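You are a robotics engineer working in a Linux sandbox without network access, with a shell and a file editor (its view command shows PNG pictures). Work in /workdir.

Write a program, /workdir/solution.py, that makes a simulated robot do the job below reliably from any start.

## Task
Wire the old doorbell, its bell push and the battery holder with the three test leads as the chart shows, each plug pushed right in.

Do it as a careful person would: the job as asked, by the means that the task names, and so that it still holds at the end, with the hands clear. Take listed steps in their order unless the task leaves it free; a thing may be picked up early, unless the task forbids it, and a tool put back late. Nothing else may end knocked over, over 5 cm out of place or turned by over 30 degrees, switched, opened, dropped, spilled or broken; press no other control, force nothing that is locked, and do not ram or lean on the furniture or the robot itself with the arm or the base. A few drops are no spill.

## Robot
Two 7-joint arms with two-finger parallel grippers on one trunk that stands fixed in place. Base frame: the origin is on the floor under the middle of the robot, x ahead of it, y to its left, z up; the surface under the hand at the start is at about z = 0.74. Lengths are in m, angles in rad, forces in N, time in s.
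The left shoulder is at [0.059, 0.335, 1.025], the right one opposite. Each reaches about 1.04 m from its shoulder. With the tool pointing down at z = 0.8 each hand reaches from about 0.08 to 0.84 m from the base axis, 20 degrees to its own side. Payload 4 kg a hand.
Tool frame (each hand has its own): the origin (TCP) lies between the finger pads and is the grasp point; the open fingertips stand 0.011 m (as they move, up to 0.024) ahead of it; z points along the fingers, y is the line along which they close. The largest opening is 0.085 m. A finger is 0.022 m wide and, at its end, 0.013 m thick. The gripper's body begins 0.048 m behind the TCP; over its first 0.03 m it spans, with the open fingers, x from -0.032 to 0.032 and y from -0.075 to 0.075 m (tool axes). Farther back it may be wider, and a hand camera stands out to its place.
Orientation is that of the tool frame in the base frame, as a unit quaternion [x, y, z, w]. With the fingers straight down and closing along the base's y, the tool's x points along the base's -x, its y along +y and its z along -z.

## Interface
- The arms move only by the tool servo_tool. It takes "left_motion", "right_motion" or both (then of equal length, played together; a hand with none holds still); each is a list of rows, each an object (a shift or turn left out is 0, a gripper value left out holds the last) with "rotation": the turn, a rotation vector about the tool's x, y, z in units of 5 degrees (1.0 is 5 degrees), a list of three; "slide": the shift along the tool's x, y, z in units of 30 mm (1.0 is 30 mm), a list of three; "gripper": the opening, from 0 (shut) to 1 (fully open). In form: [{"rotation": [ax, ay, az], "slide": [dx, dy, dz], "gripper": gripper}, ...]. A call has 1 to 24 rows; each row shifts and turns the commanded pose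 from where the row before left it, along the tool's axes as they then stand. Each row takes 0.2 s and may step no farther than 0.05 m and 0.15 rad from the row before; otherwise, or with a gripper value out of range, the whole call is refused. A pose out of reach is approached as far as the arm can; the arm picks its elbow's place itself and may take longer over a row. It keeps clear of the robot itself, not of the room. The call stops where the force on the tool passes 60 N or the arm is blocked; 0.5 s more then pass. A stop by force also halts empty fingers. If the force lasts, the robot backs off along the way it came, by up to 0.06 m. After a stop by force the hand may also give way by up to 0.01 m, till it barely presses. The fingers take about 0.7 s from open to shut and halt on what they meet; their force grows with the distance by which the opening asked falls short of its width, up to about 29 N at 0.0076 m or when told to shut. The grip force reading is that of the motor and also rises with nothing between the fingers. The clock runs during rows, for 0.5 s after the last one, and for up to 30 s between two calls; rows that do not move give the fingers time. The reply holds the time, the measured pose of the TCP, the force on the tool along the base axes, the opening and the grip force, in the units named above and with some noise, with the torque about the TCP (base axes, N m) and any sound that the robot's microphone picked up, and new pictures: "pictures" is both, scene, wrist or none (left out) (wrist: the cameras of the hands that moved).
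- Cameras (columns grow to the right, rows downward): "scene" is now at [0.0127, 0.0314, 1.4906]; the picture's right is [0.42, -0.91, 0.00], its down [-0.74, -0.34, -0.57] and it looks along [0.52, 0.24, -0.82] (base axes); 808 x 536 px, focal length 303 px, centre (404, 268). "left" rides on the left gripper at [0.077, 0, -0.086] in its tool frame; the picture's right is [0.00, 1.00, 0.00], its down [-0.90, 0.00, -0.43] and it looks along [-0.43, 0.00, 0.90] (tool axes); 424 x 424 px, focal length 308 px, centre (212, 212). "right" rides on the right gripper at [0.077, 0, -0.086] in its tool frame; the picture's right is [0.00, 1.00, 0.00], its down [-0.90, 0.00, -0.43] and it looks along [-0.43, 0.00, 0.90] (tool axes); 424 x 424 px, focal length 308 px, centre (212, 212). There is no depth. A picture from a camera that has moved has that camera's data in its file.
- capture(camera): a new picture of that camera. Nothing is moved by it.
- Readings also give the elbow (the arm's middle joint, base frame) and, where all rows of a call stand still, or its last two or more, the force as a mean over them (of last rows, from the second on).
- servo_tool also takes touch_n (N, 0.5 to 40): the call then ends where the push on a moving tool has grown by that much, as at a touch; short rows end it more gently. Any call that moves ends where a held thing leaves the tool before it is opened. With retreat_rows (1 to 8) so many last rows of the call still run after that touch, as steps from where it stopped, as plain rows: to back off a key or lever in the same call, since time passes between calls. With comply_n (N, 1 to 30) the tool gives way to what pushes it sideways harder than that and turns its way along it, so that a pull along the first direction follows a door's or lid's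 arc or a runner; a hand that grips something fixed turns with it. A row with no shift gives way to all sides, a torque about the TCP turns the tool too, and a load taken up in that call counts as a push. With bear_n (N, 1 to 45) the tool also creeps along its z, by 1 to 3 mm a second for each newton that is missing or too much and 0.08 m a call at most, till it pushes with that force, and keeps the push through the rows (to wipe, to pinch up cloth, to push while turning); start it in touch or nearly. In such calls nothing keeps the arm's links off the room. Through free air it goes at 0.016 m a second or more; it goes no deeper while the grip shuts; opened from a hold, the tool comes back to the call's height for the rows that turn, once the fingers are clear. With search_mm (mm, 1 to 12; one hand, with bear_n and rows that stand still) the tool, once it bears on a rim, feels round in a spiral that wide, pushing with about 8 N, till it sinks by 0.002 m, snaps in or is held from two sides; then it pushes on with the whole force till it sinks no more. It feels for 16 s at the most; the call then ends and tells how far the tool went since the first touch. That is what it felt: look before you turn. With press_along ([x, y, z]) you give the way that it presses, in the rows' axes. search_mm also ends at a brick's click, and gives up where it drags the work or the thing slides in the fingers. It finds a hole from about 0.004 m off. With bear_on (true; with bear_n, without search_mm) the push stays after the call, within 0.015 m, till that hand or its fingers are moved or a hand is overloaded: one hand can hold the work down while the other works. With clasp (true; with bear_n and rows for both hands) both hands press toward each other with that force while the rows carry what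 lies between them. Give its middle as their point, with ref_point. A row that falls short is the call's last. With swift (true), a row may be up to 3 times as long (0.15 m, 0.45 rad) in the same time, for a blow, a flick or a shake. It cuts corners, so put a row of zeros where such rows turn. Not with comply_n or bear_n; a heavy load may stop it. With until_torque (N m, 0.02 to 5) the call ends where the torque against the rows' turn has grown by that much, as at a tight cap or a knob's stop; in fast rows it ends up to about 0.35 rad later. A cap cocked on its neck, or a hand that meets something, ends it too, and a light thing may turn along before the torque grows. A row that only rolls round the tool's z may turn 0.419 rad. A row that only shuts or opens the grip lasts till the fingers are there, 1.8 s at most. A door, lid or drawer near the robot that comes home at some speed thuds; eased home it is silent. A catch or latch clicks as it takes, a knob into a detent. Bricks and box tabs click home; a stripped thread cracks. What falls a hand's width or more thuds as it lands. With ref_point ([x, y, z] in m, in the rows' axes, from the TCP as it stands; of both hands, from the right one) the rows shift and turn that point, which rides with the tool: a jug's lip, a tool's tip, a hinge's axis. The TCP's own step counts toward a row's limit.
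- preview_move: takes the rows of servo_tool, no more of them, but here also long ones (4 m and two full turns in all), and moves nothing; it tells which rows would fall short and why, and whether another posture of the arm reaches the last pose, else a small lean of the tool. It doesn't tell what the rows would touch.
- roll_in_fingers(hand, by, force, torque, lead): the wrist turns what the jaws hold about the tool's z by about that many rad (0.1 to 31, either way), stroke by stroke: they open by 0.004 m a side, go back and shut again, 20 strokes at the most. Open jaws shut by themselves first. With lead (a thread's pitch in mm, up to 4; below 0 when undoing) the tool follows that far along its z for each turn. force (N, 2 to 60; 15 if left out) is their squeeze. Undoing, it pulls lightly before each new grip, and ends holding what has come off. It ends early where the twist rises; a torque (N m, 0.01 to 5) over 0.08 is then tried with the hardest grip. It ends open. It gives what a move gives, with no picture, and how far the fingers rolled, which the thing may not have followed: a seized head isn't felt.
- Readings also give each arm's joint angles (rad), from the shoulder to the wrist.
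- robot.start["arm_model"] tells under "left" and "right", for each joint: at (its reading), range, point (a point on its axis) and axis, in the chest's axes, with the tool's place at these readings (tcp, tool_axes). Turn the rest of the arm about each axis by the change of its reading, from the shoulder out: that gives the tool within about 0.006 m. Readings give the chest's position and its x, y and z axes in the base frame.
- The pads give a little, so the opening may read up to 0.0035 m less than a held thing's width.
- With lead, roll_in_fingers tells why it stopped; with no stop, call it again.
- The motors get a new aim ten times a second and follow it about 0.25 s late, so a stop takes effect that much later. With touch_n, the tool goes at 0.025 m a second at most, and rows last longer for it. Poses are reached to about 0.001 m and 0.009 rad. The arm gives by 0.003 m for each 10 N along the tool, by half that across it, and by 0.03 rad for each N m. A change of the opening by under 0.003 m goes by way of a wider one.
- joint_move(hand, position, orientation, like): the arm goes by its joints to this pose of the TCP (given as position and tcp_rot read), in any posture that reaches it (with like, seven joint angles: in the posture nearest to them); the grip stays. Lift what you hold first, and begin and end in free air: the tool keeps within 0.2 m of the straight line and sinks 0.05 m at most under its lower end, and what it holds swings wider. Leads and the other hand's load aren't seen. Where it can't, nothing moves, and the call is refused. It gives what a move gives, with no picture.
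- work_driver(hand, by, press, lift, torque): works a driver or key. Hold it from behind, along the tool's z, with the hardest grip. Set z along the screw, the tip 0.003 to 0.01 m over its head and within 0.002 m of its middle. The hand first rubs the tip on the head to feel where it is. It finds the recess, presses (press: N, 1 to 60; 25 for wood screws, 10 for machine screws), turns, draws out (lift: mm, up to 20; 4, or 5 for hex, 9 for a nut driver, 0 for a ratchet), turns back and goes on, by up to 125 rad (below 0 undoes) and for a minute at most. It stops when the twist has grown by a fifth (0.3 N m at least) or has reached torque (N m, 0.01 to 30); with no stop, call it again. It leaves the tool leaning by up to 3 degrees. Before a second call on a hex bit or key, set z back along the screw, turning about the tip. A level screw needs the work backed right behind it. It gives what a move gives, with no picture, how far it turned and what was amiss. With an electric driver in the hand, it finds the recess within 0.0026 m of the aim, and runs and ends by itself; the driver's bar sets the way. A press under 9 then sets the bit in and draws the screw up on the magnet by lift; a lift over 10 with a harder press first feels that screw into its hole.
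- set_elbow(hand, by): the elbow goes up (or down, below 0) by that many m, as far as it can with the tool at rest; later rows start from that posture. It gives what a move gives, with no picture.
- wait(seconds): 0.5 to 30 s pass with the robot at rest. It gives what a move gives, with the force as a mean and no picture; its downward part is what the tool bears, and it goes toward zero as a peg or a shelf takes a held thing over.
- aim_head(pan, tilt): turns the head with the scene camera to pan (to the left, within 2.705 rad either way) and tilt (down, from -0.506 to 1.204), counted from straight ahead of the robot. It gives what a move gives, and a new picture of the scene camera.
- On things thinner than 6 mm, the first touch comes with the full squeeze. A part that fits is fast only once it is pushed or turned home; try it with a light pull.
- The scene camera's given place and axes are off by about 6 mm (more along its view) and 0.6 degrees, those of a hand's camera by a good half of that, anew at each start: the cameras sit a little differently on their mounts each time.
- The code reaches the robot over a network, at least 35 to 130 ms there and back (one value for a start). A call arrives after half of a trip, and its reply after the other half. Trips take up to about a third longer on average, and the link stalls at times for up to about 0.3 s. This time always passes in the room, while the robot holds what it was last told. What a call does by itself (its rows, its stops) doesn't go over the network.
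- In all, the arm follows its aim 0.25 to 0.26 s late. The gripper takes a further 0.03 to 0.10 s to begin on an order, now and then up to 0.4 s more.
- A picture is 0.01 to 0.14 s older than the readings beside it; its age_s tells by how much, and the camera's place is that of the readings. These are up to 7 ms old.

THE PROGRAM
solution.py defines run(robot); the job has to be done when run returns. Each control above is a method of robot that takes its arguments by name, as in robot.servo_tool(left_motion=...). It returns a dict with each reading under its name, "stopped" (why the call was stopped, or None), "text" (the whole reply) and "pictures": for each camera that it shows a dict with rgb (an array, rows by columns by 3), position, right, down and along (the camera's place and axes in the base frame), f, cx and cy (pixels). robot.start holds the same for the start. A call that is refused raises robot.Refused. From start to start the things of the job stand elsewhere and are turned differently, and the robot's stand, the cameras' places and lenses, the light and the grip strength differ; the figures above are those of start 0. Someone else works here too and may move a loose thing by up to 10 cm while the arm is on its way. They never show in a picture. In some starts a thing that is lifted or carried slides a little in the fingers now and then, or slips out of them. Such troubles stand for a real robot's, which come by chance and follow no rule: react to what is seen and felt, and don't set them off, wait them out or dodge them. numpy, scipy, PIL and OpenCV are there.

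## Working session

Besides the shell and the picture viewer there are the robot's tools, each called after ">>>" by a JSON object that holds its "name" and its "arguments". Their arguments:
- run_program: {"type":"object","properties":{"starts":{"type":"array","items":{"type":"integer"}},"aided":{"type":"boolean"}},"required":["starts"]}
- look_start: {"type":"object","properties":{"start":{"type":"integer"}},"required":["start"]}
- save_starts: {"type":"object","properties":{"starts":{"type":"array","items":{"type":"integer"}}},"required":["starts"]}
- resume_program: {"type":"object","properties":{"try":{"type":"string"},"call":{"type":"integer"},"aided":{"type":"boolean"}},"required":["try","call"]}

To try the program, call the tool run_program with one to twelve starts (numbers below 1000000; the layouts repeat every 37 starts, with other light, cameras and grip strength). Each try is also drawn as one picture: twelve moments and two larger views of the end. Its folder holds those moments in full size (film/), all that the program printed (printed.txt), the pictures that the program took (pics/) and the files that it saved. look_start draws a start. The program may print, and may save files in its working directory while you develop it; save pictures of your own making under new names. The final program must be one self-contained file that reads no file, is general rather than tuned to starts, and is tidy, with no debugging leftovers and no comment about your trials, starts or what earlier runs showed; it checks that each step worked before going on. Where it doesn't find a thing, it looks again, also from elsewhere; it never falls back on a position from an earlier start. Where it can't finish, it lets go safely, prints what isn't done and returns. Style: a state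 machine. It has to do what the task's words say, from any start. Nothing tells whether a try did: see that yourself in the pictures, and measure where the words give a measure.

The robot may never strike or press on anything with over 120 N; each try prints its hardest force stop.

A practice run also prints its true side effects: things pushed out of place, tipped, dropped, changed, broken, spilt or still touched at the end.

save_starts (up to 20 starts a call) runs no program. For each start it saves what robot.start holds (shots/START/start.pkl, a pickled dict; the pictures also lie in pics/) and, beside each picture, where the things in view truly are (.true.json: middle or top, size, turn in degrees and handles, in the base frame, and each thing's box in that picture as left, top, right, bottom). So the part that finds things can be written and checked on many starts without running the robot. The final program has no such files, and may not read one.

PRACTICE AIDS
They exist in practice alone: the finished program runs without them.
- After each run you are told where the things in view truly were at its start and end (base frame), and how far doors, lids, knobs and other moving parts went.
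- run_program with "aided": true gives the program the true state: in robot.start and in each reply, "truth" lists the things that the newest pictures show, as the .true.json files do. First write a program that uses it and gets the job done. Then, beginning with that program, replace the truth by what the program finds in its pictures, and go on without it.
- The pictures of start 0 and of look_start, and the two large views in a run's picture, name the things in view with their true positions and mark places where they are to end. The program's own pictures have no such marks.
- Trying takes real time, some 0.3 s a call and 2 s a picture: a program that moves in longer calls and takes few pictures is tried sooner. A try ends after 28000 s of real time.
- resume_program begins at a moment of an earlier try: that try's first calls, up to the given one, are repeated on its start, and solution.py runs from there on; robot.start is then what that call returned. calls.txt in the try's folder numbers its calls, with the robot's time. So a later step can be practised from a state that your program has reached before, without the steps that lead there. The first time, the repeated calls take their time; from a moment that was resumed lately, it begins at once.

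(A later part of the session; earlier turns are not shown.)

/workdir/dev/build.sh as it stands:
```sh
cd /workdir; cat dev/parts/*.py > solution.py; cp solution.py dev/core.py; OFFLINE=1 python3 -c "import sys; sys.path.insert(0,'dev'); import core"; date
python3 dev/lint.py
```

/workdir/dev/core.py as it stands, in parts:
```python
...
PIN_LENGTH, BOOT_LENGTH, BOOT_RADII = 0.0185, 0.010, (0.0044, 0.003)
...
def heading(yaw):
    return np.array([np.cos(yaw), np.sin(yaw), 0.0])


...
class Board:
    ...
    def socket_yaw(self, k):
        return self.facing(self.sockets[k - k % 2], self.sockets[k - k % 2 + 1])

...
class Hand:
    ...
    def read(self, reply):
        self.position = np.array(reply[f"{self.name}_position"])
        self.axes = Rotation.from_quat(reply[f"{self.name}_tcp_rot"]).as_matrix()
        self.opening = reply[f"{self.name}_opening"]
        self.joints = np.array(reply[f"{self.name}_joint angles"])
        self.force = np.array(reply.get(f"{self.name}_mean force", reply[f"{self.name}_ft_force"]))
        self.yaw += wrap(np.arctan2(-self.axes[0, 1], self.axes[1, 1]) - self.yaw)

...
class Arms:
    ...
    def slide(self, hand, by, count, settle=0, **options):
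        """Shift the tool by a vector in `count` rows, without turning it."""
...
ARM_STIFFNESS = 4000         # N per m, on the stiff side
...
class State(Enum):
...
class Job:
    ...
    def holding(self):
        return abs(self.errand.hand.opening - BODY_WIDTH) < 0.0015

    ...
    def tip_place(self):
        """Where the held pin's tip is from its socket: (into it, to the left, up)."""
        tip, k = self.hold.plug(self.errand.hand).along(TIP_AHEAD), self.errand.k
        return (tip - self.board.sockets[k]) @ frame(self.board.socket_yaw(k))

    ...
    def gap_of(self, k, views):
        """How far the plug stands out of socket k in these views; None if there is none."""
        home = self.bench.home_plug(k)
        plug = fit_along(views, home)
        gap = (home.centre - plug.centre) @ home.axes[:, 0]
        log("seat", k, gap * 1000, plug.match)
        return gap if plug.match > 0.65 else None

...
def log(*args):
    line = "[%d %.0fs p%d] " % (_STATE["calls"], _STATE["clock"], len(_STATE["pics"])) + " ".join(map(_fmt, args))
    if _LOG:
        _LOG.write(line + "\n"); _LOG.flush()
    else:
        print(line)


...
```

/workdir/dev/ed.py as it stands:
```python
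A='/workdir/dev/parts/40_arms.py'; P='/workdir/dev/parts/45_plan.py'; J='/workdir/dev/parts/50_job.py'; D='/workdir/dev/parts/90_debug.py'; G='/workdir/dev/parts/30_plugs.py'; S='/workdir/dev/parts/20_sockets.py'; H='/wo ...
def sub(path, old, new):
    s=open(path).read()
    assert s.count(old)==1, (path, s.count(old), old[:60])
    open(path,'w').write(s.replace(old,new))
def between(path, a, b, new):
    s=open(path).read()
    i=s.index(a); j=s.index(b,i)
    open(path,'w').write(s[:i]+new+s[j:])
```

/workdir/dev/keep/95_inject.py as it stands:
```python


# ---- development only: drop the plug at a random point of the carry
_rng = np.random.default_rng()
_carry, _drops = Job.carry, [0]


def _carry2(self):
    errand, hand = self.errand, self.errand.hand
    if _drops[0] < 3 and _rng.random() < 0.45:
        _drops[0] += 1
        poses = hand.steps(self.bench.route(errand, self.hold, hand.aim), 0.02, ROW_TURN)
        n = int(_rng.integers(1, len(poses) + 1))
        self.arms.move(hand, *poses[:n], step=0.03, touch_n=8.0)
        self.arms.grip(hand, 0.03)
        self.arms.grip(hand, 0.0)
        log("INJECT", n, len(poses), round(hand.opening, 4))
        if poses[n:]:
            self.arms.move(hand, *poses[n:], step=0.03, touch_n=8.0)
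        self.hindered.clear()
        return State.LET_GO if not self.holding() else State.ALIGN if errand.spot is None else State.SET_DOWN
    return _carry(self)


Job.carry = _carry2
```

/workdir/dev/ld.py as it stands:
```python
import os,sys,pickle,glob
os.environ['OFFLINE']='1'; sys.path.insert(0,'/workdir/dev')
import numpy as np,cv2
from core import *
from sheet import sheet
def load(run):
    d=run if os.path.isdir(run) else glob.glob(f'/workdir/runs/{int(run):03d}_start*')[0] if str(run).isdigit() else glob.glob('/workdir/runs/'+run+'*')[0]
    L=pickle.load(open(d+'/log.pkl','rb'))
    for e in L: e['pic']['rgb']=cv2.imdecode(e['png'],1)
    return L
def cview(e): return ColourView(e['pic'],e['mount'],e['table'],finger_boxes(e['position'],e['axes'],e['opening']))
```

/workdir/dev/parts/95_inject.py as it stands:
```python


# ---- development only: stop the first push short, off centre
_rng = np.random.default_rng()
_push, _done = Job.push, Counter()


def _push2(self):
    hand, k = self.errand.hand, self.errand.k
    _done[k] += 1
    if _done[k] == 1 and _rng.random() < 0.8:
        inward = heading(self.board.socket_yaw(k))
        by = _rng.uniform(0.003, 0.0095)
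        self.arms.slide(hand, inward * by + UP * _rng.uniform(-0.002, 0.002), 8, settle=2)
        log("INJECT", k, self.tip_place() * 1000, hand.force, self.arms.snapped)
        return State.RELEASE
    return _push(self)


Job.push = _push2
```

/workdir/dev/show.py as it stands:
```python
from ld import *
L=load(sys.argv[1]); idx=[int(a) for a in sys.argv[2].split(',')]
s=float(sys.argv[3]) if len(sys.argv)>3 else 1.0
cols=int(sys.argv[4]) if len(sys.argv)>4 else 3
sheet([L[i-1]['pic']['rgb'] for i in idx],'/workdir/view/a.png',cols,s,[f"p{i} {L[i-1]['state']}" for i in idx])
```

>>> {"name": "run_program", "arguments": {"starts": [4446,95,100,102,106,109], "aided": false}}

```text
start 4446: the program ran to its end; ended at 450 s after 267 calls; force stops 0; side effects: none; picture: runs/023_start4446/film.png
truly, at the start (base frame, m): red test lead middle [0.491, 0.043, 0.744]; red test plug middle [0.599, 0.067, 0.747], turned -110.0 degrees; red test plug middle [0.558, -0.046, 0.747], turned -111.0 degrees; blue test lead middle [0.465, 0.167, 0.744]; blue test plug middle [0.556, 0.228, 0.747], turned -89.0 degrees; blue test plug middle [0.56, 0.108, 0.747], turned -90.0 degrees; yellow test lead middle [0.532, 0.0, 0.742]; yellow test plug middle [0.651, 0.25, 0.747], turned -87.0 degrees; yellow test plug middle [0.679, -0.234, 0.747], turned -87.0 degrees
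truly, at the end (base frame, m): red test lead middle [0.621, 0.215, 0.764]; red test plug middle [0.712, 0.283, 0.776], turned -90.0 degrees; red test plug middle [0.712, 0.147, 0.776], turned -90.0 degrees; blue test lead middle [0.622, 0.024, 0.764]; blue test plug middle [0.711, 0.093, 0.776], turned -90.0 degrees; blue test plug middle [0.712, -0.043, 0.776], turned -90.0 degrees; yellow test lead middle [0.565, 0.098, 0.75]; yellow test plug middle [0.713, 0.337, 0.776], turned -90.0 degrees; yellow test plug middle [0.712, -0.097, 0.776], turned -90.0 degrees
All six plugs are right in.

start 95: the program ran to its end; ended at 440 s after 256 calls; force stops 0; side effects: none; picture: runs/023_start95/film.png
truly, at the start (base frame, m): red test lead middle [0.393, -0.076, 0.744]; red test plug middle [0.452, 0.018, 0.747], turned -65.0 degrees; red test plug middle [0.504, -0.093, 0.747], turned -67.0 degrees; blue test lead middle [0.436, 0.055, 0.743]; blue test plug middle [0.528, 0.116, 0.747], turned -90.0 degrees; blue test plug middle [0.528, -0.004, 0.747], turned -90.0 degrees; yellow test lead middle [0.356, 0.159, 0.742]; yellow test plug middle [0.437, 0.424, 0.747], turned -78.0 degrees; yellow test plug middle [0.537, -0.051, 0.747], turned -78.0 degrees
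truly, at the end (base frame, m): red test lead middle [0.472, 0.165, 0.76]; red test plug middle [0.562, 0.233, 0.776], turned -90.0 degrees; red test plug middle [0.562, 0.097, 0.776], turned -90.0 degrees; blue test lead middle [0.472, -0.026, 0.765]; blue test plug middle [0.562, 0.043, 0.776], turned -90.0 degrees; blue test plug middle [0.562, -0.093, 0.776], turned -90.0 degrees; yellow test lead middle [0.439, 0.047, 0.752]; yellow test plug middle [0.563, 0.287, 0.776], turned -90.0 degrees; yellow test plug middle [0.562, -0.147, 0.776], turned -90.0 degrees
All six plugs are right in.

start 100: the program ran to its end; ended at 388 s after 224 calls; force stops 0; side effects: none; picture: runs/023_start100/film.png
truly, at the start (base frame, m): red test lead middle [0.519, -0.001, 0.743]; red test plug middle [0.628, 0.018, 0.747], turned -113.0 degrees; red test plug middle [0.581, -0.092, 0.747], turned -113.0 degrees; blue test lead middle [0.427, 0.147, 0.743]; blue test plug middle [0.537, 0.152, 0.747], turned -120.0 degrees; blue test plug middle [0.478, 0.048, 0.747], turned -120.0 degrees; yellow test lead middle [0.467, 0.035, 0.743]; yellow test plug middle [0.609, 0.273, 0.747], turned -92.0 degrees; yellow test plug middle [0.592, -0.212, 0.747], turned -92.0 degrees
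truly, at the end (base frame, m): red test lead middle [0.572, 0.115, 0.763]; red test plug middle [0.662, 0.183, 0.776], turned -90.0 degrees; red test plug middle [0.662, 0.047, 0.776], turned -90.0 degrees; blue test lead middle [0.573, -0.075, 0.761]; blue test plug middle [0.662, -0.007, 0.776], turned -90.0 degrees; blue test plug middle [0.662, -0.143, 0.776], turned -90.0 degrees; yellow test lead middle [0.538, 0.04, 0.752]; yellow test plug middle [0.661, 0.237, 0.776], turned -90.0 degrees; yellow test plug middle [0.662, -0.197, 0.776], turned -90.0 degrees
All six plugs are right in.

start 102: the program ran to its end; ended at 394 s after 226 calls; force stops 0; side effects: none; picture: runs/023_start102/film.png
truly, at the start (base frame, m): red test lead middle [0.454, 0.042, 0.745]; red test plug middle [0.553, 0.065, 0.747], turned -113.0 degrees; red test plug middle [0.531, -0.045, 0.747], turned -112.0 degrees; blue test lead middle [0.445, 0.042, 0.743]; blue test plug middle [0.522, 0.122, 0.747], turned -76.0 degrees; blue test plug middle [0.549, 0.004, 0.747], turned -77.0 degrees; yellow test lead middle [0.587, 0.048, 0.744]; yellow test plug middle [0.73, 0.263, 0.747], turned -104.0 degrees; yellow test plug middle [0.616, -0.209, 0.747], turned -103.0 degrees
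truly, at the end (base frame, m): red test lead middle [0.571, 0.065, 0.764]; red test plug middle [0.662, 0.133, 0.776], turned -90.0 degrees; red test plug middle [0.663, -0.003, 0.776], turned -90.0 degrees; blue test lead middle [0.572, -0.125, 0.764]; blue test plug middle [0.662, -0.057, 0.776], turned -90.0 degrees; blue test plug middle [0.662, -0.193, 0.776], turned -90.0 degrees; yellow test lead middle [0.558, -0.014, 0.751]; yellow test plug middle [0.662, 0.187, 0.776], turned -90.0 degrees; yellow test plug middle [0.662, -0.247, 0.776], turned -90.0 degrees
All six plugs are right in.

start 106: the program ran to its end; ended at 490 s after 284 calls; force stops 0; side effects: none; picture: runs/023_start106/film.png
truly, at the start (base frame, m): red test lead middle [0.327, 0.01, 0.744]; red test plug middle [0.426, 0.061, 0.747], turned -94.0 degrees; red test plug middle [0.415, -0.056, 0.747], turned -95.0 degrees; blue test lead middle [0.402, 0.127, 0.743]; blue test plug middle [0.466, 0.211, 0.747], turned -66.0 degrees; blue test plug middle [0.514, 0.101, 0.747], turned -66.0 degrees; yellow test lead middle [0.339, 0.035, 0.743]; yellow test plug middle [0.489, 0.269, 0.747], turned -93.0 degrees; yellow test plug middle [0.46, -0.215, 0.747], turned -94.0 degrees; wiring chart middle [0.81, 0.092, 0.873], turned -101.0 degrees
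truly, at the end (base frame, m): red test lead middle [0.472, 0.166, 0.76]; red test plug middle [0.562, 0.233, 0.776], turned -90.0 degrees; red test plug middle [0.562, 0.097, 0.776], turned -90.0 degrees; blue test lead middle [0.472, -0.017, 0.765]; blue test plug middle [0.562, 0.043, 0.776], turned -90.0 degrees; blue test plug middle [0.562, -0.093, 0.776], turned -90.0 degrees; yellow test lead middle [0.438, 0.047, 0.752]; yellow test plug middle [0.562, 0.287, 0.776], turned -90.0 degrees; yellow test plug middle [0.562, -0.147, 0.776], turned -90.0 degrees
All six plugs are right in.

start 109: the program ran to its end; ended at 551 s after 316 calls; force stops 0; side effects: none; picture: runs/023_start109/film.png
truly, at the start (base frame, m): red test lead middle [0.443, 0.016, 0.743]; red test plug middle [0.55, 0.045, 0.747], turned -107.0 degrees; red test plug middle [0.514, -0.069, 0.747], turned -107.0 degrees; blue test lead middle [0.383, 0.122, 0.746]; blue test plug middle [0.497, 0.137, 0.747], turned -112.0 degrees; blue test plug middle [0.437, 0.031, 0.748], turned -113.0 degrees; yellow test lead middle [0.415, -0.045, 0.742]; yellow test plug middle [0.484, 0.219, 0.747], turned -78.0 degrees; yellow test plug middle [0.604, -0.25, 0.747], turned -77.0 degrees
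truly, at the end (base frame, m): red test lead middle [0.521, 0.115, 0.764]; red test plug middle [0.612, 0.183, 0.776], turned -90.0 degrees; red test plug middle [0.612, 0.047, 0.776], turned -90.0 degrees; blue test lead middle [0.522, -0.074, 0.765]; blue test plug middle [0.612, -0.007, 0.776], turned -90.0 degrees; blue test plug middle [0.612, -0.143, 0.776], turned -90.0 degrees; yellow test lead middle [0.456, 0.024, 0.751]; yellow test plug middle [0.613, 0.237, 0.776], turned -90.0 degrees; yellow test plug middle [0.612, -0.197, 0.776], turned -90.0 degrees
All six plugs are right in.
```

```bash
cd /workdir && for s in 4446 100; do echo == $s; grep -h "INJECT\|pushed\|seat \|attempt push\|  !" runs/023_start$s/log.txt | grep -v "attempt seat" | cut -c1-110; done; for s in 95 102 106 109; do echo == $s;  grep -h "INJECT\|pushed\|attempt push" runs/023_start$s/log.txt | cut -d']' -f2- | cut -c1-70 | tr '\n' '|'; echo; done
```

```text
== 4446
[38 71s p15] INJECT 5 [14.2 -0.4 -0.1] [-7.7 -3.7 3.7] False
[42 75s p16] seat 5 1.096 0.8716
[42 75s p16]   attempt push 5 1
[51 91s p16] pushed [18.1 -0.2 0.1] [-9.3 -3.1 1.7] 1
[55 95s p17] seat 5 -0.2058 0.8741
[72 131s p22] pushed [17.6 -0.7 -0.0] [-15.8 -0.7 5.0] 1
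[76 136s p23] seat 0 -0.6084 0.8853
[119 218s p36] INJECT 1 [16.5 -0.7 -0.3] [-8.7 0.1 3.9] True
[123 222s p37] seat 1 0.1032 0.9127
[159 287s p46]   ! stopped in row 8 (left hand): the force on the tool changed by as much as was asked; the c 
[165 297s p47] INJECT 2 [10.8 -0.6 3.2] [-13.5 2.4 6.9] False
[169 301s p48] seat 2 6.13 0.9165
[169 301s p48]   attempt push 2 1
[178 317s p48] pushed [17.0 -0.2 0.1] [-10.8 1.6 4.2] 1
[182 321s p49] seat 2 0.5358 0.9217
[200 368s p54] INJECT 4 [11.8 -0.6 -1.0] [-10.1 -0.2 2.8] False
[204 373s p55] seat 4 4.826 0.9096
[204 373s p55]   attempt push 4 1
[213 391s p55] pushed [16.7 -0.5 -0.1] [-10.7 -2.9 4.5] 1
[217 396s p56] seat 4 0.8351 0.9198
[237 430s p61] INJECT 3 [16.2 -0.4 -0.6] [-8.0 0.9 1.5] True
[241 435s p62] seat 3 1.075 0.9106
[244 438s p63] seat 0 -0.3808 0.872
[244 438s p63] seat 1 -0.06279 0.8833
[247 441s p64] seat 2 0.2031 0.9173
[247 441s p64] seat 3 0.9456 0.9062
[250 445s p65] seat 4 1.014 0.9197
[250 445s p65] seat 5 -0.0268 0.8629
== 100
[44 82s p15] INJECT 0 [15.4 -0.1 0.2] [-7.8 0.4 2.7] True
[48 87s p16] seat 0 0.7159 0.8789
[68 121s p21] INJECT 5 [17.8 -0.4 -0.7] [-8.7 -1.9 5.0] True
[72 126s p22] seat 5 -1.251 0.8701
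[92 166s p27] pushed [17.5 -0.2 0.2] [-14.0 2.5 4.9] 1
[96 171s p28] seat 1 0.2783 0.9172
[118 208s p33] INJECT 2 [13.4 0.3 -0.2] [-10.2 -4.9 4.1] False
[122 212s p34] seat 2 3.957 0.9216
[122 212s p34]   attempt push 2 1
[131 232s p34] pushed [17.5 -0.0 -0.2] [-8.5 0.3 2.6] 1
[135 236s p35] seat 2 0.1137 0.9204
[156 287s p40] INJECT 4 [13.4 0.1 -0.6] [-9.6 -2.8 6.3] False
[160 291s p41] seat 4 4.021 0.9135
[160 291s p41]   attempt push 4 1
[169 306s p41] pushed [17.6 0.1 0.0] [-10.3 -2.4 4.2] 1
[173 310s p42] seat 4 -0.1602 0.9294
[191 345s p47] INJECT 3 [11.7 -0.4 -0.1] [-5.4 1.4 0.2] False
[195 350s p48] seat 3 5.481 0.9145
[195 350s p48]   attempt push 3 1
[203 367s p48] pushed [17.8 -0.0 0.0] [-10.5 -2.6 3.4] 1
[207 372s p49] seat 3 0.322 0.9134
[210 376s p50] seat 0 0.8466 0.876
[210 376s p50] seat 1 0.4258 0.9027
[213 380s p51] seat 2 -0.6629 0.913
[213 380s p51] seat 3 -0.7036 0.9001
[216 384s p52] seat 4 -0.3017 0.9229
[216 384s p52] seat 5 -1.57 0.8572
== 95
 INJECT 0 [12.8 0.2 0.1] [-10.6 -1.0 2.0] False|   attempt push 0 1| pushed [17.6 0.0 -0.2] [-9.1 1.2 2.9] 1| pushed [16.4 0.7 -0.3] [-12.6 4.0 4.6] 1| INJECT 4 [11.0 0.9 0.4] [-6.7 -0.2 3.8] False|   attempt push 4 1| pushed [17.0 0.6 -0.2] [-12.7 -1.0 5.0] 1| INJECT 3 [16.2 0.3 -0.0] [-8.2 2.5 0.9] True| INJECT 1 [11.3 -0.0 3.1] [-15.6 0.3 6.9] False|   attempt push 1 1| pushed [17.4 -0.0 0.1] [-10.8 0.8 3.9] 1| INJECT 2 [11.5 0.3 -0.3] [-5.7 0.0 1.8] False|   attempt push 2 1| pushed [17.2 0.2 -0.4] [-11.8 2.9 4.3] 1|
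== 102
 INJECT 0 [16.4 -0.0 0.0] [-8.8 -0.3 2.9] True| INJECT 5 [16.7 0.2 -0.2] [-7.9 -0.3 4.0] True| INJECT 1 [16.7 0.3 -0.9] [-10.2 2.9 2.6] True| INJECT 2 [11.5 0.2 0.5] [-9.6 -2.0 4.6] False|   attempt push 2 1| pushed [17.3 -0.3 0.0] [-10.6 -3.6 4.5] 1| INJECT 4 [11.9 0.3 -0.5] [-7.8 -0.2 4.6] False|   attempt push 4 1| pushed [17.2 0.4 -0.3] [-11.2 -1.0 4.8] 1| INJECT 3 [11.6 -0.0 -0.4] [-8.2 4.2 3.6] False|   attempt push 3 1| pushed [17.2 -0.1 -0.1] [-11.4 -2.2 4.5] 1|
== 106
 INJECT 5 [12.5 0.6 -0.6] [-8.6 -1.0 2.8] False|   attempt push 5 1| pushed [17.5 0.4 0.1] [-10.1 -0.2 3.5] 1| INJECT 0 [16.1 0.2 -0.1] [-8.5 0.3 2.6] True| INJECT 4 [12.6 0.4 -0.3] [-9.1 -1.8 2.7] False|   attempt push 4 1| pushed [17.5 -0.1 0.0] [-13.0 -0.1 3.7] 1| INJECT 3 [11.6 0.3 -0.3] [-6.3 0.7 3.4] False|   attempt push 3 1| pushed [17.7 0.5 -0.0] [-9.8 1.0 3.3] 1| INJECT 1 [12.1 0.1 -0.7] [-8.0 2.2 -0.3] False|   attempt push 1 1| pushed [16.5 0.4 -0.3] [-13.6 1.2 7.4] 1| INJECT 2 [12.4 0.3 -0.2] [-6.6 -2.4 -1.4] False|   attempt push 2 1| pushed [17.2 0.2 0.0] [-11.6 2.4 4.9] 1|
== 109
 INJECT 5 [12.1 0.9 -0.4] [-8.3 2.2 1.7] False|   attempt push 5 1| pushed [17.8 0.9 -0.3] [-9.3 0.3 3.0] 1| INJECT 0 [11.9 0.6 0.1] [-7.3 1.4 2.7] False|   attempt push 0 1| pushed [18.1 0.3 -0.2] [-11.8 0.7 4.7] 1| INJECT 4 [17.4 1.1 0.2] [-11.3 -1.2 7.8] True| INJECT 1 [16.6 0.4 -0.3] [-7.5 1.8 1.5] True| INJECT 2 [12.5 0.5 -0.3] [-7.6 -0.5 3.1] False|   attempt push 2 1| pushed [17.6 -0.2 -0.3] [-12.3 5.5 5.6] 1| INJECT 3 [10.3 0.6 4.1] [-17.5 4.1 5.8] False|   attempt push 3 1| pushed [17.0 0.5 0.3] [-10.8 0.0 4.9] 1|
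```

```bash
cd /workdir/dev && cat > tidy3.py <<'EOF'
from ed import *
between(J, '''    def push(self):''', '''    def gap_of(self''', '''    def press(self, distance):
        """Press the plug inward, giving way to what acts on it sideways; gives the push in N."""
        hand, inward = self.errand.hand, heading(self.board.socket_yaw(self.errand.k))
        sideways = hand.force - inward * (hand.force @ inward)
        self.arms.slide(hand, inward * distance + sideways / ARM_STIFFNESS,
                        2 + int(distance / 0.0013), settle=2)
        log("pushed", self.tip_place() * 1000, hand.force, int(self.arms.snapped))
        return -hand.force @ inward

    def push(self):
        """Push on till the plug snaps, and from there up to its stop."""
        to_go = max(PIN_LENGTH + 0.0045 - self.tip_place()[0], 0.004)
        for _ in range(7):
            force = self.press(min(to_go, 0.013))
            if self.arms.snapped or force > 28 or not self.holding():
                break
            to_go = max(to_go - 0.013, 0.0025)
        if self.arms.snapped:
            self.press(0.0015)
        return State.RELEASE if self.tip_place()[0] > 0.009 else State.DRAW_BACK

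''')
EOF
python3 tidy3.py && sed -i 's/by = _rng.uniform(0.003, 0.0095)/by = _rng.uniform(0.002, 0.0055)/; s/_rng.random() < 0.8/_rng.random() < 0.5/' parts/95_inject.py && sh build.sh
```

```text
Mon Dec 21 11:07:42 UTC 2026
unused: []
unused members: []
```

>>> {"name": "run_program", "arguments": {"starts": [4446,96,97,98,99,104,107,108], "aided": false}}

```text
start 4446: the program ran to its end; ended at 508 s after 298 calls; force stops 0; side effects: none; picture: runs/024_start4446/film.png
truly, at the start (base frame, m): red test lead middle [0.491, 0.043, 0.744]; red test plug middle [0.599, 0.067, 0.747], turned -110.0 degrees; red test plug middle [0.558, -0.046, 0.747], turned -111.0 degrees; blue test lead middle [0.465, 0.167, 0.744]; blue test plug middle [0.556, 0.228, 0.747], turned -89.0 degrees; blue test plug middle [0.56, 0.108, 0.747], turned -90.0 degrees; yellow test lead middle [0.532, 0.0, 0.742]; yellow test plug middle [0.651, 0.25, 0.747], turned -87.0 degrees; yellow test plug middle [0.679, -0.234, 0.747], turned -87.0 degrees
truly, at the end (base frame, m): red test lead middle [0.621, 0.215, 0.765]; red test plug middle [0.713, 0.283, 0.776], turned -90.0 degrees; red test plug middle [0.713, 0.147, 0.776], turned -90.0 degrees; blue test lead middle [0.622, 0.025, 0.765]; blue test plug middle [0.713, 0.093, 0.776], turned -90.0 degrees; blue test plug middle [0.712, -0.043, 0.776], turned -90.0 degrees; yellow test lead middle [0.565, 0.099, 0.75]; yellow test plug middle [0.713, 0.337, 0.776], turned -90.0 degrees; yellow test plug middle [0.712, -0.097, 0.776], turned -90.0 degrees
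All six plugs are right in.

start 96: the program ran to its end; ended at 449 s after 262 calls; force stops 0; side effects: none; picture: runs/024_start96/film.png
truly, at the start (base frame, m): red test lead middle [0.457, -0.095, 0.743]; red test plug middle [0.564, -0.066, 0.747], turned -108.0 degrees; red test plug middle [0.528, -0.181, 0.747], turned -108.0 degrees; blue test lead middle [0.464, 0.083, 0.743]; blue test plug middle [0.555, 0.144, 0.747], turned -89.0 degrees; blue test plug middle [0.557, 0.024, 0.747], turned -89.0 degrees; yellow test lead middle [0.351, -0.035, 0.742]; yellow test plug middle [0.472, 0.214, 0.747], turned -87.0 degrees; yellow test plug middle [0.498, -0.27, 0.747], turned -87.0 degrees
truly, at the end (base frame, m): red test lead middle [0.521, 0.115, 0.765]; red test plug middle [0.613, 0.183, 0.776], turned -90.0 degrees; red test plug middle [0.612, 0.047, 0.776], turned -90.0 degrees; blue test lead middle [0.522, -0.075, 0.765]; blue test plug middle [0.612, -0.007, 0.776], turned -91.0 degrees; blue test plug middle [0.612, -0.143, 0.776], turned -90.0 degrees; yellow test lead middle [0.458, 0.01, 0.751]; yellow test plug middle [0.613, 0.237, 0.776], turned -90.0 degrees; yellow test plug middle [0.612, -0.197, 0.776], turned -90.0 degrees
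All six plugs are right in.

start 97: the program ran to its end; ended at 404 s after 228 calls; force stops 0; side effects: none; picture: runs/024_start97/film.png
truly, at the start (base frame, m): red test lead middle [0.533, -0.142, 0.743]; red test plug middle [0.644, -0.136, 0.747], turned -120.0 degrees; red test plug middle [0.584, -0.24, 0.747], turned -120.0 degrees; blue test lead middle [0.582, 0.039, 0.743]; blue test plug middle [0.691, 0.051, 0.747], turned -117.0 degrees; blue test plug middle [0.637, -0.056, 0.747], turned -117.0 degrees; yellow test lead middle [0.483, -0.091, 0.742]; yellow test plug middle [0.631, 0.143, 0.747], turned -93.0 degrees; yellow test plug middle [0.602, -0.341, 0.747], turned -93.0 degrees
truly, at the end (base frame, m): red test lead middle [0.621, 0.015, 0.765]; red test plug middle [0.712, 0.083, 0.776], turned -90.0 degrees; red test plug middle [0.712, -0.053, 0.776], turned -90.0 degrees; blue test lead middle [0.622, -0.175, 0.765]; blue test plug middle [0.712, -0.107, 0.776], turned -90.0 degrees; blue test plug middle [0.712, -0.243, 0.776], turned -90.0 degrees; yellow test lead middle [0.558, -0.087, 0.751]; yellow test plug middle [0.713, 0.137, 0.776], turned -90.0 degrees; yellow test plug middle [0.712, -0.297, 0.776], turned -90.0 degrees
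All six plugs are right in.

start 98: the program ran to its end; ended at 415 s after 237 calls; force stops 0; side effects: none; picture: runs/024_start98/film.png
truly, at the start (base frame, m): red test lead middle [0.477, -0.062, 0.744]; red test plug middle [0.558, 0.015, 0.747], turned -79.0 degrees; red test plug middle [0.58, -0.105, 0.747], turned -80.0 degrees; blue test lead middle [0.531, 0.186, 0.743]; blue test plug middle [0.632, 0.231, 0.747], turned -99.0 degrees; blue test plug middle [0.613, 0.112, 0.747], turned -99.0 degrees; yellow test lead middle [0.519, 0.067, 0.742]; yellow test plug middle [0.626, 0.323, 0.747], turned -84.0 degrees; yellow test plug middle [0.677, -0.16, 0.747], turned -84.0 degrees
truly, at the end (base frame, m): red test lead middle [0.621, 0.115, 0.764]; red test plug middle [0.713, 0.183, 0.776], turned -90.0 degrees; red test plug middle [0.713, 0.047, 0.776], turned -90.0 degrees; blue test lead middle [0.622, -0.075, 0.765]; blue test plug middle [0.712, -0.007, 0.776], turned -90.0 degrees; blue test plug middle [0.712, -0.143, 0.776], turned -90.0 degrees; yellow test lead middle [0.56, 0.032, 0.751]; yellow test plug middle [0.713, 0.237, 0.776], turned -90.0 degrees; yellow test plug middle [0.712, -0.197, 0.776], turned -90.0 degrees
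All six plugs are right in.

start 99: the program ran to its end; ended at 407 s after 217 calls; force stops 0; side effects: none; picture: runs/024_start99/film.png
truly, at the start (base frame, m): red test lead middle [0.417, 0.003, 0.743]; red test plug middle [0.508, 0.067, 0.747], turned -87.0 degrees; red test plug middle [0.513, -0.053, 0.747], turned -87.0 degrees; blue test lead middle [0.47, 0.129, 0.743]; blue test plug middle [0.528, 0.216, 0.747], turned -62.0 degrees; blue test plug middle [0.584, 0.11, 0.747], turned -62.0 degrees; yellow test lead middle [0.593, 0.152, 0.742]; yellow test plug middle [0.72, 0.357, 0.747], turned -102.0 degrees; yellow test plug middle [0.616, -0.117, 0.747], turned -102.0 degrees
truly, at the end (base frame, m): red test lead middle [0.571, 0.165, 0.765]; red test plug middle [0.663, 0.233, 0.776], turned -90.0 degrees; red test plug middle [0.662, 0.097, 0.776], turned -90.0 degrees; blue test lead middle [0.572, -0.016, 0.766]; blue test plug middle [0.662, 0.043, 0.776], turned -90.0 degrees; blue test plug middle [0.662, -0.093, 0.776], turned -90.0 degrees; yellow test lead middle [0.567, 0.1, 0.751]; yellow test plug middle [0.663, 0.287, 0.776], turned -90.0 degrees; yellow test plug middle [0.662, -0.147, 0.776], turned -90.0 degrees
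All six plugs are right in.

start 104: the program ran to its end; ended at 611 s after 366 calls; force stops 0; side effects: none; picture: runs/024_start104/film.png
truly, at the start (base frame, m): red test lead middle [0.421, -0.108, 0.743]; red test plug middle [0.494, -0.024, 0.747], turned -74.0 degrees; red test plug middle [0.527, -0.14, 0.747], turned -74.0 degrees; blue test lead middle [0.392, 0.05, 0.743]; blue test plug middle [0.463, 0.134, 0.747], turned -73.0 degrees; blue test plug middle [0.498, 0.019, 0.747], turned -73.0 degrees; yellow test lead middle [0.47, -0.107, 0.747]; yellow test plug middle [0.544, 0.132, 0.747], turned -87.0 degrees; yellow test plug middle [0.574, -0.352, 0.747], turned -86.0 degrees
truly, at the end (base frame, m): red test lead middle [0.521, 0.114, 0.769]; red test plug middle [0.613, 0.183, 0.776], turned -90.0 degrees; red test plug middle [0.612, 0.047, 0.776], turned -91.0 degrees; blue test lead middle [0.523, -0.07, 0.764]; blue test plug middle [0.612, -0.007, 0.776], turned -90.0 degrees; blue test plug middle [0.612, -0.143, 0.776], turned -90.0 degrees; yellow test lead middle [0.473, 0.016, 0.751]; yellow test plug middle [0.612, 0.237, 0.776], turned -90.0 degrees; yellow test plug middle [0.612, -0.197, 0.776], turned -90.0 degrees
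All six plugs are right in.

start 107: the program ran to its end; ended at 437 s after 257 calls; force stops 0; side effects: none; picture: runs/024_start107/film.png
truly, at the start (base frame, m): red test lead middle [0.462, 0.047, 0.743]; red test plug middle [0.571, 0.066, 0.747], turned -113.0 degrees; red test plug middle [0.524, -0.044, 0.747], turned -113.0 degrees; blue test lead middle [0.398, 0.208, 0.743]; blue test plug middle [0.508, 0.219, 0.747], turned -117.0 degrees; blue test plug middle [0.453, 0.112, 0.747], turned -117.0 degrees; yellow test lead middle [0.367, 0.127, 0.742]; yellow test plug middle [0.454, 0.39, 0.747], turned -79.0 degrees; yellow test plug middle [0.543, -0.087, 0.747], turned -79.0 degrees
truly, at the end (base frame, m): red test lead middle [0.522, 0.214, 0.761]; red test plug middle [0.612, 0.283, 0.776], turned -90.0 degrees; red test plug middle [0.612, 0.147, 0.776], turned -90.0 degrees; blue test lead middle [0.522, 0.024, 0.765]; blue test plug middle [0.612, 0.093, 0.776], turned -90.0 degrees; blue test plug middle [0.612, -0.043, 0.776], turned -90.0 degrees; yellow test lead middle [0.459, 0.112, 0.751]; yellow test plug middle [0.612, 0.337, 0.776], turned -90.0 degrees; yellow test plug middle [0.612, -0.097, 0.776], turned -90.0 degrees; brown reel insulator middle [0.52, -0.67, 0.754], turned -90.0 degrees
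All six plugs are right in.

start 108: the program ran to its end; ended at 362 s after 202 calls; force stops 0; side effects: none; picture: runs/024_start108/film.png
truly, at the start (base frame, m): red test lead middle [0.534, 0.058, 0.743]; red test plug middle [0.637, 0.098, 0.747], turned -101.0 degrees; red test plug middle [0.614, -0.019, 0.747], turned -101.0 degrees; blue test lead middle [0.508, 0.155, 0.744]; blue test plug middle [0.618, 0.168, 0.747], turned -116.0 degrees; blue test plug middle [0.564, 0.06, 0.747], turned -117.0 degrees; yellow test lead middle [0.423, 0.128, 0.742]; yellow test plug middle [0.574, 0.36, 0.747], turned -94.0 degrees; yellow test plug middle [0.538, -0.123, 0.747], turned -94.0 degrees; wiring chart middle [0.901, 0.031, 0.873], turned -97.0 degrees
truly, at the end (base frame, m): red test lead middle [0.571, 0.115, 0.765]; red test plug middle [0.662, 0.183, 0.776], turned -90.0 degrees; red test plug middle [0.662, 0.047, 0.776], turned -90.0 degrees; blue test lead middle [0.572, -0.075, 0.765]; blue test plug middle [0.662, -0.007, 0.776], turned -90.0 degrees; blue test plug middle [0.662, -0.143, 0.776], turned -90.0 degrees; yellow test lead middle [0.508, 0.028, 0.751]; yellow test plug middle [0.662, 0.237, 0.776], turned -90.0 degrees; yellow test plug middle [0.662, -0.197, 0.776], turned -90.0 degrees
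All six plugs are right in.
```

```bash
cd /workdir && python3 dev/summ.py 24 | cut -c1-640; python3 - <<'EOF'
import glob,re,numpy as np
F=[];G=[]
for f in sorted(glob.glob('runs/024_*/log.txt')):
    L=open(f).read().split('\n')
    for i,l in enumerate(L):
        if ' pushed ' in l and ' pushed ' not in L[i+1]:
            F.append(float(re.findall(r'\[([^\]]*)\]',l)[2].split()[0]))
            if l.strip().endswith(' 0'): print(f,l)
print(len(F),np.percentile(F,[0,10,50,90,100]))
EOF
```

```text
024_start104 L cal n20 e0.17 | p12 yy4>5R14 | p18 yy3>0L14 | p24 by42>4L14 PARK | p28 ry16>1L14 SLID[-4.4 -9.8] 0.8852 touch | p33 by20>4R14 INJECT 4 [12.7 0.1 -1.0] [-9.3 -0.4 -0.7] False GAP4:4.7m0.91 | p40 by85>3L14 h446 sh2 lift cov z0.7496p1 touch | p46 TUG <b short0.8 open2.3 touch | p48 by65>3L14 h797 sh-13 lift cov | p54 TUG <b short0.8 open3.3 touch | p56 by65>3L14 h832 sh-4 lift cov | p60 ry20>1L14 SLID[-2.3 -7.7] 0.9078 touch | p65 by66>3L14 h557 cov | p69 ry3>1L14 INJECT 1 [12.6 0.2 -0.1] [-9.0 0.6 4.1] False GAP1:4.4m0.91 | p76 ry-54>2R14 | p82 by66>3L14 h563 sh-7 cov | p88 TUG <b short0.8 open3.0 touch | p90 by65>3L14 
024_start107 cal n20 e0.23 L | p12 yy11>0L14 | p18 yy8>5L14 touch MISS1.1 INJECT 5 [13.4 0.6 -0.8] [-9.0 4.7 -0.3] False GAP5:3.3m0.86 | p26 ry-24>1L14 touch MISS-0.4 INJECT 1 [11.3 0.9 0.1] [-6.9 0.9 0.8] False GAP1:5.5m0.91 | p34 ry-56>2R20 INJECT 2 [13.3 0.6 -0.3] [-8.0 -1.8 0.9] False GAP2:4.9m0.92 | p41 by-35>4R14 | p47 by40>3L14 INJECT 3 [12.0 0.2 0.3] [-8.1 2.6 1.0] False GAP3:4.4m0.90 elbow 0.336 WITHDRAW | real 599s sim 437s | All six plugs are right in.
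024_start108 cal n20 e0.24 | p12 yy-5>0L14 INJECT 0 [12.0 0.3 -0.2] [-10.0 1.3 5.1] False GAP0:4.1m0.89 | p19 yy-5>5R14 | p25 by-28>4R14 INJECT 4 [12.5 0.8 0.2] [-8.0 1.1 2.8] False GAP4:5.0m0.92 | p32 by64>3L14 | p38 ry-17>1L14 | p44 ry-22>2R14 elbow 0.241 LOOK | real 509s sim 362s | All six plugs are right in.
024_start4446 cal n20 e0.19 | p12 yy3>5R14 | p18 yy2>0L14 | p24 by-34>4L14 PARK h223 sh13 lift | p28 by-34>4L14 PARK h199 sh13 lift | p32 ry-58>1L14 INJECT 1 [12.3 -0.5 -0.1] [-8.0 -2.1 3.1] False GAP1:4.5m0.91 | p39 ry-84>2R8 PARK L | p43 ry-46>2L14 z0.7490p-2 touch MISS-0.2 touch MISS-0.2 touch MISS-0.3 touch MISS-0.4 touch MISS-0.3 NOSNAP12.1/26N NOSNAP13.4/28N GAP2:2.8m0.91 | p55 by-38>4L26 INJECT 4 [11.1 -1.0 0.2] [-8.3 0.7 1.4] False GAP4:4.9m0.92 | p62 by49>3L14 elbow 0.276 LOOK | real 767s sim 508s | All six plugs are right in.
024_start96 cal n20 e0.17 L | p12 yy2>5R14 INJECT 5 [11.6 -1.1 -0.1] [-6.1 -1.0 1.3] False GAP5:5.4m0.84 | p19 yy3>0L14 INJECT 0 [11.4 -0.7 -0.2] [-2.8 -2.4 -2.0] False GAP0:5.7m0.89 | p26 by1>4L14 PARK touch | p30 ry-17>1L14 INJECT 1 [12.6 -1.0 -0.5] [-7.9 0.2 3.2] False GAP1:4.4m0.92 | p37 ry-63>2R14 h47 sh2 lift INJECT 2 [14.6 -0.7 0.1] [-8.1 -4.9 3.7] False | p44 by-15>4R14 | p50 by32>3L14 INJECT 3 [12.9 -0.9 -0.5] [-9.1 1.0 4.1] False GAP3:3.8m0.90 elbow 0.283 REGRIP | real 586s sim 449s | All six plugs are right in.
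024_start97 L cal n20 e0.14 | p12 yy-4>5R14 INJECT 5 [13.0 -0.6 -0.5] [-9.9 -2.3 -0.3] False GAP5:3.2m0.86 | p19 yy-3>0L14 | p25 by-28>4R14 PARK | p29 ry-30>1R26 | p35 ry-70>2R14 | p41 by-31>4R14 INJECT 4 [12.3 -0.3 0.1] [-8.3 -2.8 5.4] False GAP4:4.2m0.92 | p48 by41>3R14 elbow 0.204 LOOK | real 585s sim 404s | All six plugs are right in.
024_start98 cal n20 e0.14 | p12 yy6>0L14 | p18 yy6>5R14 | p24 by-9>4R26 INJECT 4 [11.5 -0.6 -0.8] [-7.9 -2.3 1.3] False GAP4:5.0m0.92 | p31 by61>3L20 INJECT 3 [11.7 -1.1 -0.2] [-5.5 1.1 2.7] False GAP3:5.5m0.91 | p38 ry4>1L14 INJECT 1 [11.8 -0.8 0.5] [-5.3 -0.8 2.2] False GAP1:5.6m0.90 | p45 ry-49>2L14 INJECT 2 [12.4 -1.0 -0.3] [-9.2 0.8 1.6] False GAP2:4.3m0.92 elbow 0.275 LOOK | real 597s sim 415s | All six plugs are right in.
024_start99 cal n20 e0.29 L | p12 yy-12>0L26 sh-4 INJECT 0 [11.0 -0.2 -0.3] [-6.2 0.4 0.2] False GAP0:5.5m0.88 | p19 yy-12>5R14 | p25 by28>4R14 | p31 by77>3L14 | p37 ry-9>1L14 cov | p43 ry-59>2R14 INJECT 2 [12.1 -0.1 0.1] [-8.1 -2.4 4.4] False GAP2:4.7m0.92 elbow 0.248 LOOK | real 562s sim 406s | All six plugs are right in.
runs/024_start4446/log.txt [193 350s p51] pushed [13.4 -0.7 2.8] [-28.2 3.4 6.2] 0
49 [-28.2  -17.92 -14.2  -11.16  -9.9 ]
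```

```bash
cd /workdir && awk '/p33\]/{f=1} f' runs/024_start104/log.txt | grep -v "joints\|aligned\|entered\|attempt errand\|limber\|pushed\|survey" | cut -c1-150 | sed 's/stopped in row/row/; s/the force on the tool changed.*/touch/' | head -120; cd dev; python3 show.py 024_start104 23,27,39,41,42,43,49,57,66,83,91,92 0.9 4
```

```text
[105 198s p33] options [[2 4 12] [2.5 1 11] [6 2 12] [6 3 12]]
[105 198s p33]   attempt seat 4 1
[105 198s p33] errand <b 0.4165 0.0630 0.7477 y20 p0 m0.88> 4 right 14 -0.001 None
[109 206s p35] look <b 0.4161 0.0628 0.7477 y20 p0 m0.90> hindrance 0 -0.001 0 False
[113 214s p35] gripped 0.6345 0.014
[114 228s p35] carried True [0.3 0.7 0.2] 0.014
[115 228s p36] sight [1.4 -0.5] 0.9331
[121 239s p36] INJECT 4 [12.7 0.1 -1.0] [-9.3 -0.4 -0.7] False
[125 244s p37] seat 4 4.65 0.9124
[125 244s p37]   attempt push 4 1
[138 263s p38] seat 4 0.7929 0.9174
[142 266s p40] options [[0 3 12] [2.8 1 11] [6.3 2 12]]
[142 266s p40]   attempt seat 3 1
[142 266s p40] errand <b 0.4664 0.0975 0.7477 y85 p0 m0.92> 3 left 14 -0.001 None
[146 275s p42] look <b 0.4658 0.0978 0.7496 y86 p1 m0.91> hindrance 445.6 0.0015 0.004 True
[150 281s p44] options [[2.2 3 12] [2.8 1 11] [6.3 2 12]]
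[150 281s p44]   attempt tug 3 1
[159 297s p46]   ! row 9 (right hand): touch
[160 298s p46] tug <b 0.4667 0.0976 0.7477 y85 p0 m0.92> right [0.4668 -0.0155 0.765] -74.36 [0.3446 -0.06 0.768] 0.0023
[161 301s p46]   ! row 7 (right hand): touch
[166 307s p48] options [[0.5 3 12] [2.8 1 11] [6.3 2 12]]
[166 307s p48]   attempt seat 3 2
[166 307s p48] errand <b 0.4597 0.0702 0.7477 y65 p0 m0.89> 3 left 14 -0.001 None
[170 316s p50] look <b 0.4598 0.0706 0.7477 y65 p0 m0.90> hindrance 797.3 -0.013 0.004 True
[174 321s p52] options [[2.7 3 12] [2.8 1 11] [6.3 2 12]]
[174 321s p52]   attempt tug 3 2
[183 338s p54] tug <b 0.4598 0.0700 0.7477 y65 p0 m0.88> right [0.4342 -0.004 0.765] -95.98 [0.3685 -0.028 0.768] 0.0033
[184 340s p54]   ! row 7 (right hand): touch
[189 347s p56] options [[1 3 12] [2.5 1 11] [6 2 12]]
[189 347s p56]   attempt seat 3 3
[189 347s p56] errand <b 0.4453 0.0277 0.7477 y65 p0 m0.78> 3 left 14 -0.001 None
[193 355s p58] look <b 0.4455 0.0277 0.7477 y65 p0 m0.81> hindrance 832.5 -0.004 0.004 True
[197 361s p60] options [[2.5 1 11] [3.2 3 12] [6 2 12]]
[197 361s p60]   attempt seat 1 2
[197 361s p60] errand <r 0.5676 0.1600 0.7477 y20 p0 m0.88> 1 left 14 -0.001 None
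[201 367s p62] look <r 0.5680 0.1600 0.7477 y20 p0 m0.90> hindrance 0 -0.001 0 False
[206 375s p62] gripped -0.751 0.014
[207 380s p62] carried True [-0.3 0.1 0.9] 0.014
[208 380s p63] sight [-2.3 -7.7] 0.9078
[211 385s p63]   ! row 7 (left hand): touch
[216 389s p65] options [[1.5 3 12] [3 1 11] [6 2 12]]
[216 389s p65]   attempt seat 3 4
[216 389s p65] errand <b 0.4452 0.0277 0.7477 y66 p0 m0.77> 3 left 14 -0.001 None
[220 398s p67] look <b 0.4453 0.0279 0.7477 y65 p0 m0.80> hindrance 557 -0.001 0 True
[224 404s p69] options [[3 1 11] [3.7 3 12] [6 2 12]]
[224 404s p69]   attempt seat 1 3
[224 404s p69] errand <r 0.5419 0.1856 0.7477 y3 p0 m0.89> 1 left 14 -0.001 None
[228 410s p71] look <r 0.5421 0.1858 0.7477 y4 p0 m0.91> hindrance 0 -0.001 0 False
[232 417s p71] gripped 0.7191 0.0141
[233 421s p71] carried True [0.2 -0.5 -0.4] 0.0141
[234 421s p72] sight [1.2 1.2] 0.9388
[237 429s p72] INJECT 1 [12.6 0.2 -0.1] [-9.0 0.6 4.1] False
[241 434s p73] seat 1 4.383 0.9122
[241 434s p73]   attempt push 1 1
[255 453s p74] seat 1 0.1654 0.9149
[259 456s p76] options [[0 2 12] [2 3 12]]
[259 456s p76]   attempt seat 2 1
[259 456s p76] errand <r 0.5338 -0.0288 0.7477 y-54 p-0 m0.87> 2 right 14 -0.001 None
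[263 463s p78] look <r 0.5337 -0.0287 0.7477 y-53 p-0 m0.89> hindrance 0 -0.001 0 False
[268 471s p78] gripped 0.2476 0.014
[269 478s p78] carried True [0.0 -0.1 0.6] 0.014
[270 478s p79] sight [-1.2 -3.3] 0.9352
[279 494s p80] seat 2 0.8532 0.9205
[283 497s p82] options [[2 3 12]]
[283 497s p82]   attempt seat 3 5
[283 497s p82] errand <b 0.4450 0.0280 0.7477 y66 p0 m0.78> 3 left 14 -0.001 None
[287 503s p84] look <b 0.4452 0.0278 0.7477 y66 p0 m0.80> hindrance 562.8 -0.007 0 True
[291 509s p86] options [[4.2 3 12]]
[291 509s p86]   attempt tug 3 3
[300 525s p88] tug <b 0.4450 0.0279 0.7477 y66 p0 m0.78> right [0.4161 -0.032 0.765] -118.1 [0.3461 -0.032 0.768] 0.003
[301 528s p88]   ! row 7 (right hand): touch
[306 535s p90] options [[2.5 3 12]]
[306 535s p90]   attempt seat 3 6
[306 535s p90] errand <b 0.4269 0.0131 0.7477 y65 p0 m0.91> 3 left 14 -0.001 None
[310 542s p92] look <b 0.4270 0.0133 0.7477 y65 p0 m0.92> hindrance 0 -0.001 0 False
[316 551s p92] gripped -0.09335 0.014
[317 560s p92] carried True [-0.2 0.3 0.2] 0.014
[318 560s p93] sight [1.5 0.4] 0.9372
[321 568s p93] INJECT 3 [12.7 -0.3 -0.2] [-7.4 2.6 3.9] False
[325 572s p94] seat 3 4.577 0.9126
[325 572s p94]   attempt push 3 1
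[338 595s p95] seat 3 0.2803 0.9097
[339 597s p95]   attempt inspect None 1
[341 600s p96] seat 0 -0.5801 0.8726
[341 600s p96] seat 1 -0.3719 0.895
[344 603s p97] seat 2 -0.01552 0.9205
[344 603s p97] seat 3 -0.7072 0.9117
[347 607s p98] seat 4 0.3568 0.9152
[347 607s p98] seat 5 -1.683 0.8617
[349 611s p98] elbow 0.267 RELEASE
[349 611s p98] real seconds 899.6
```

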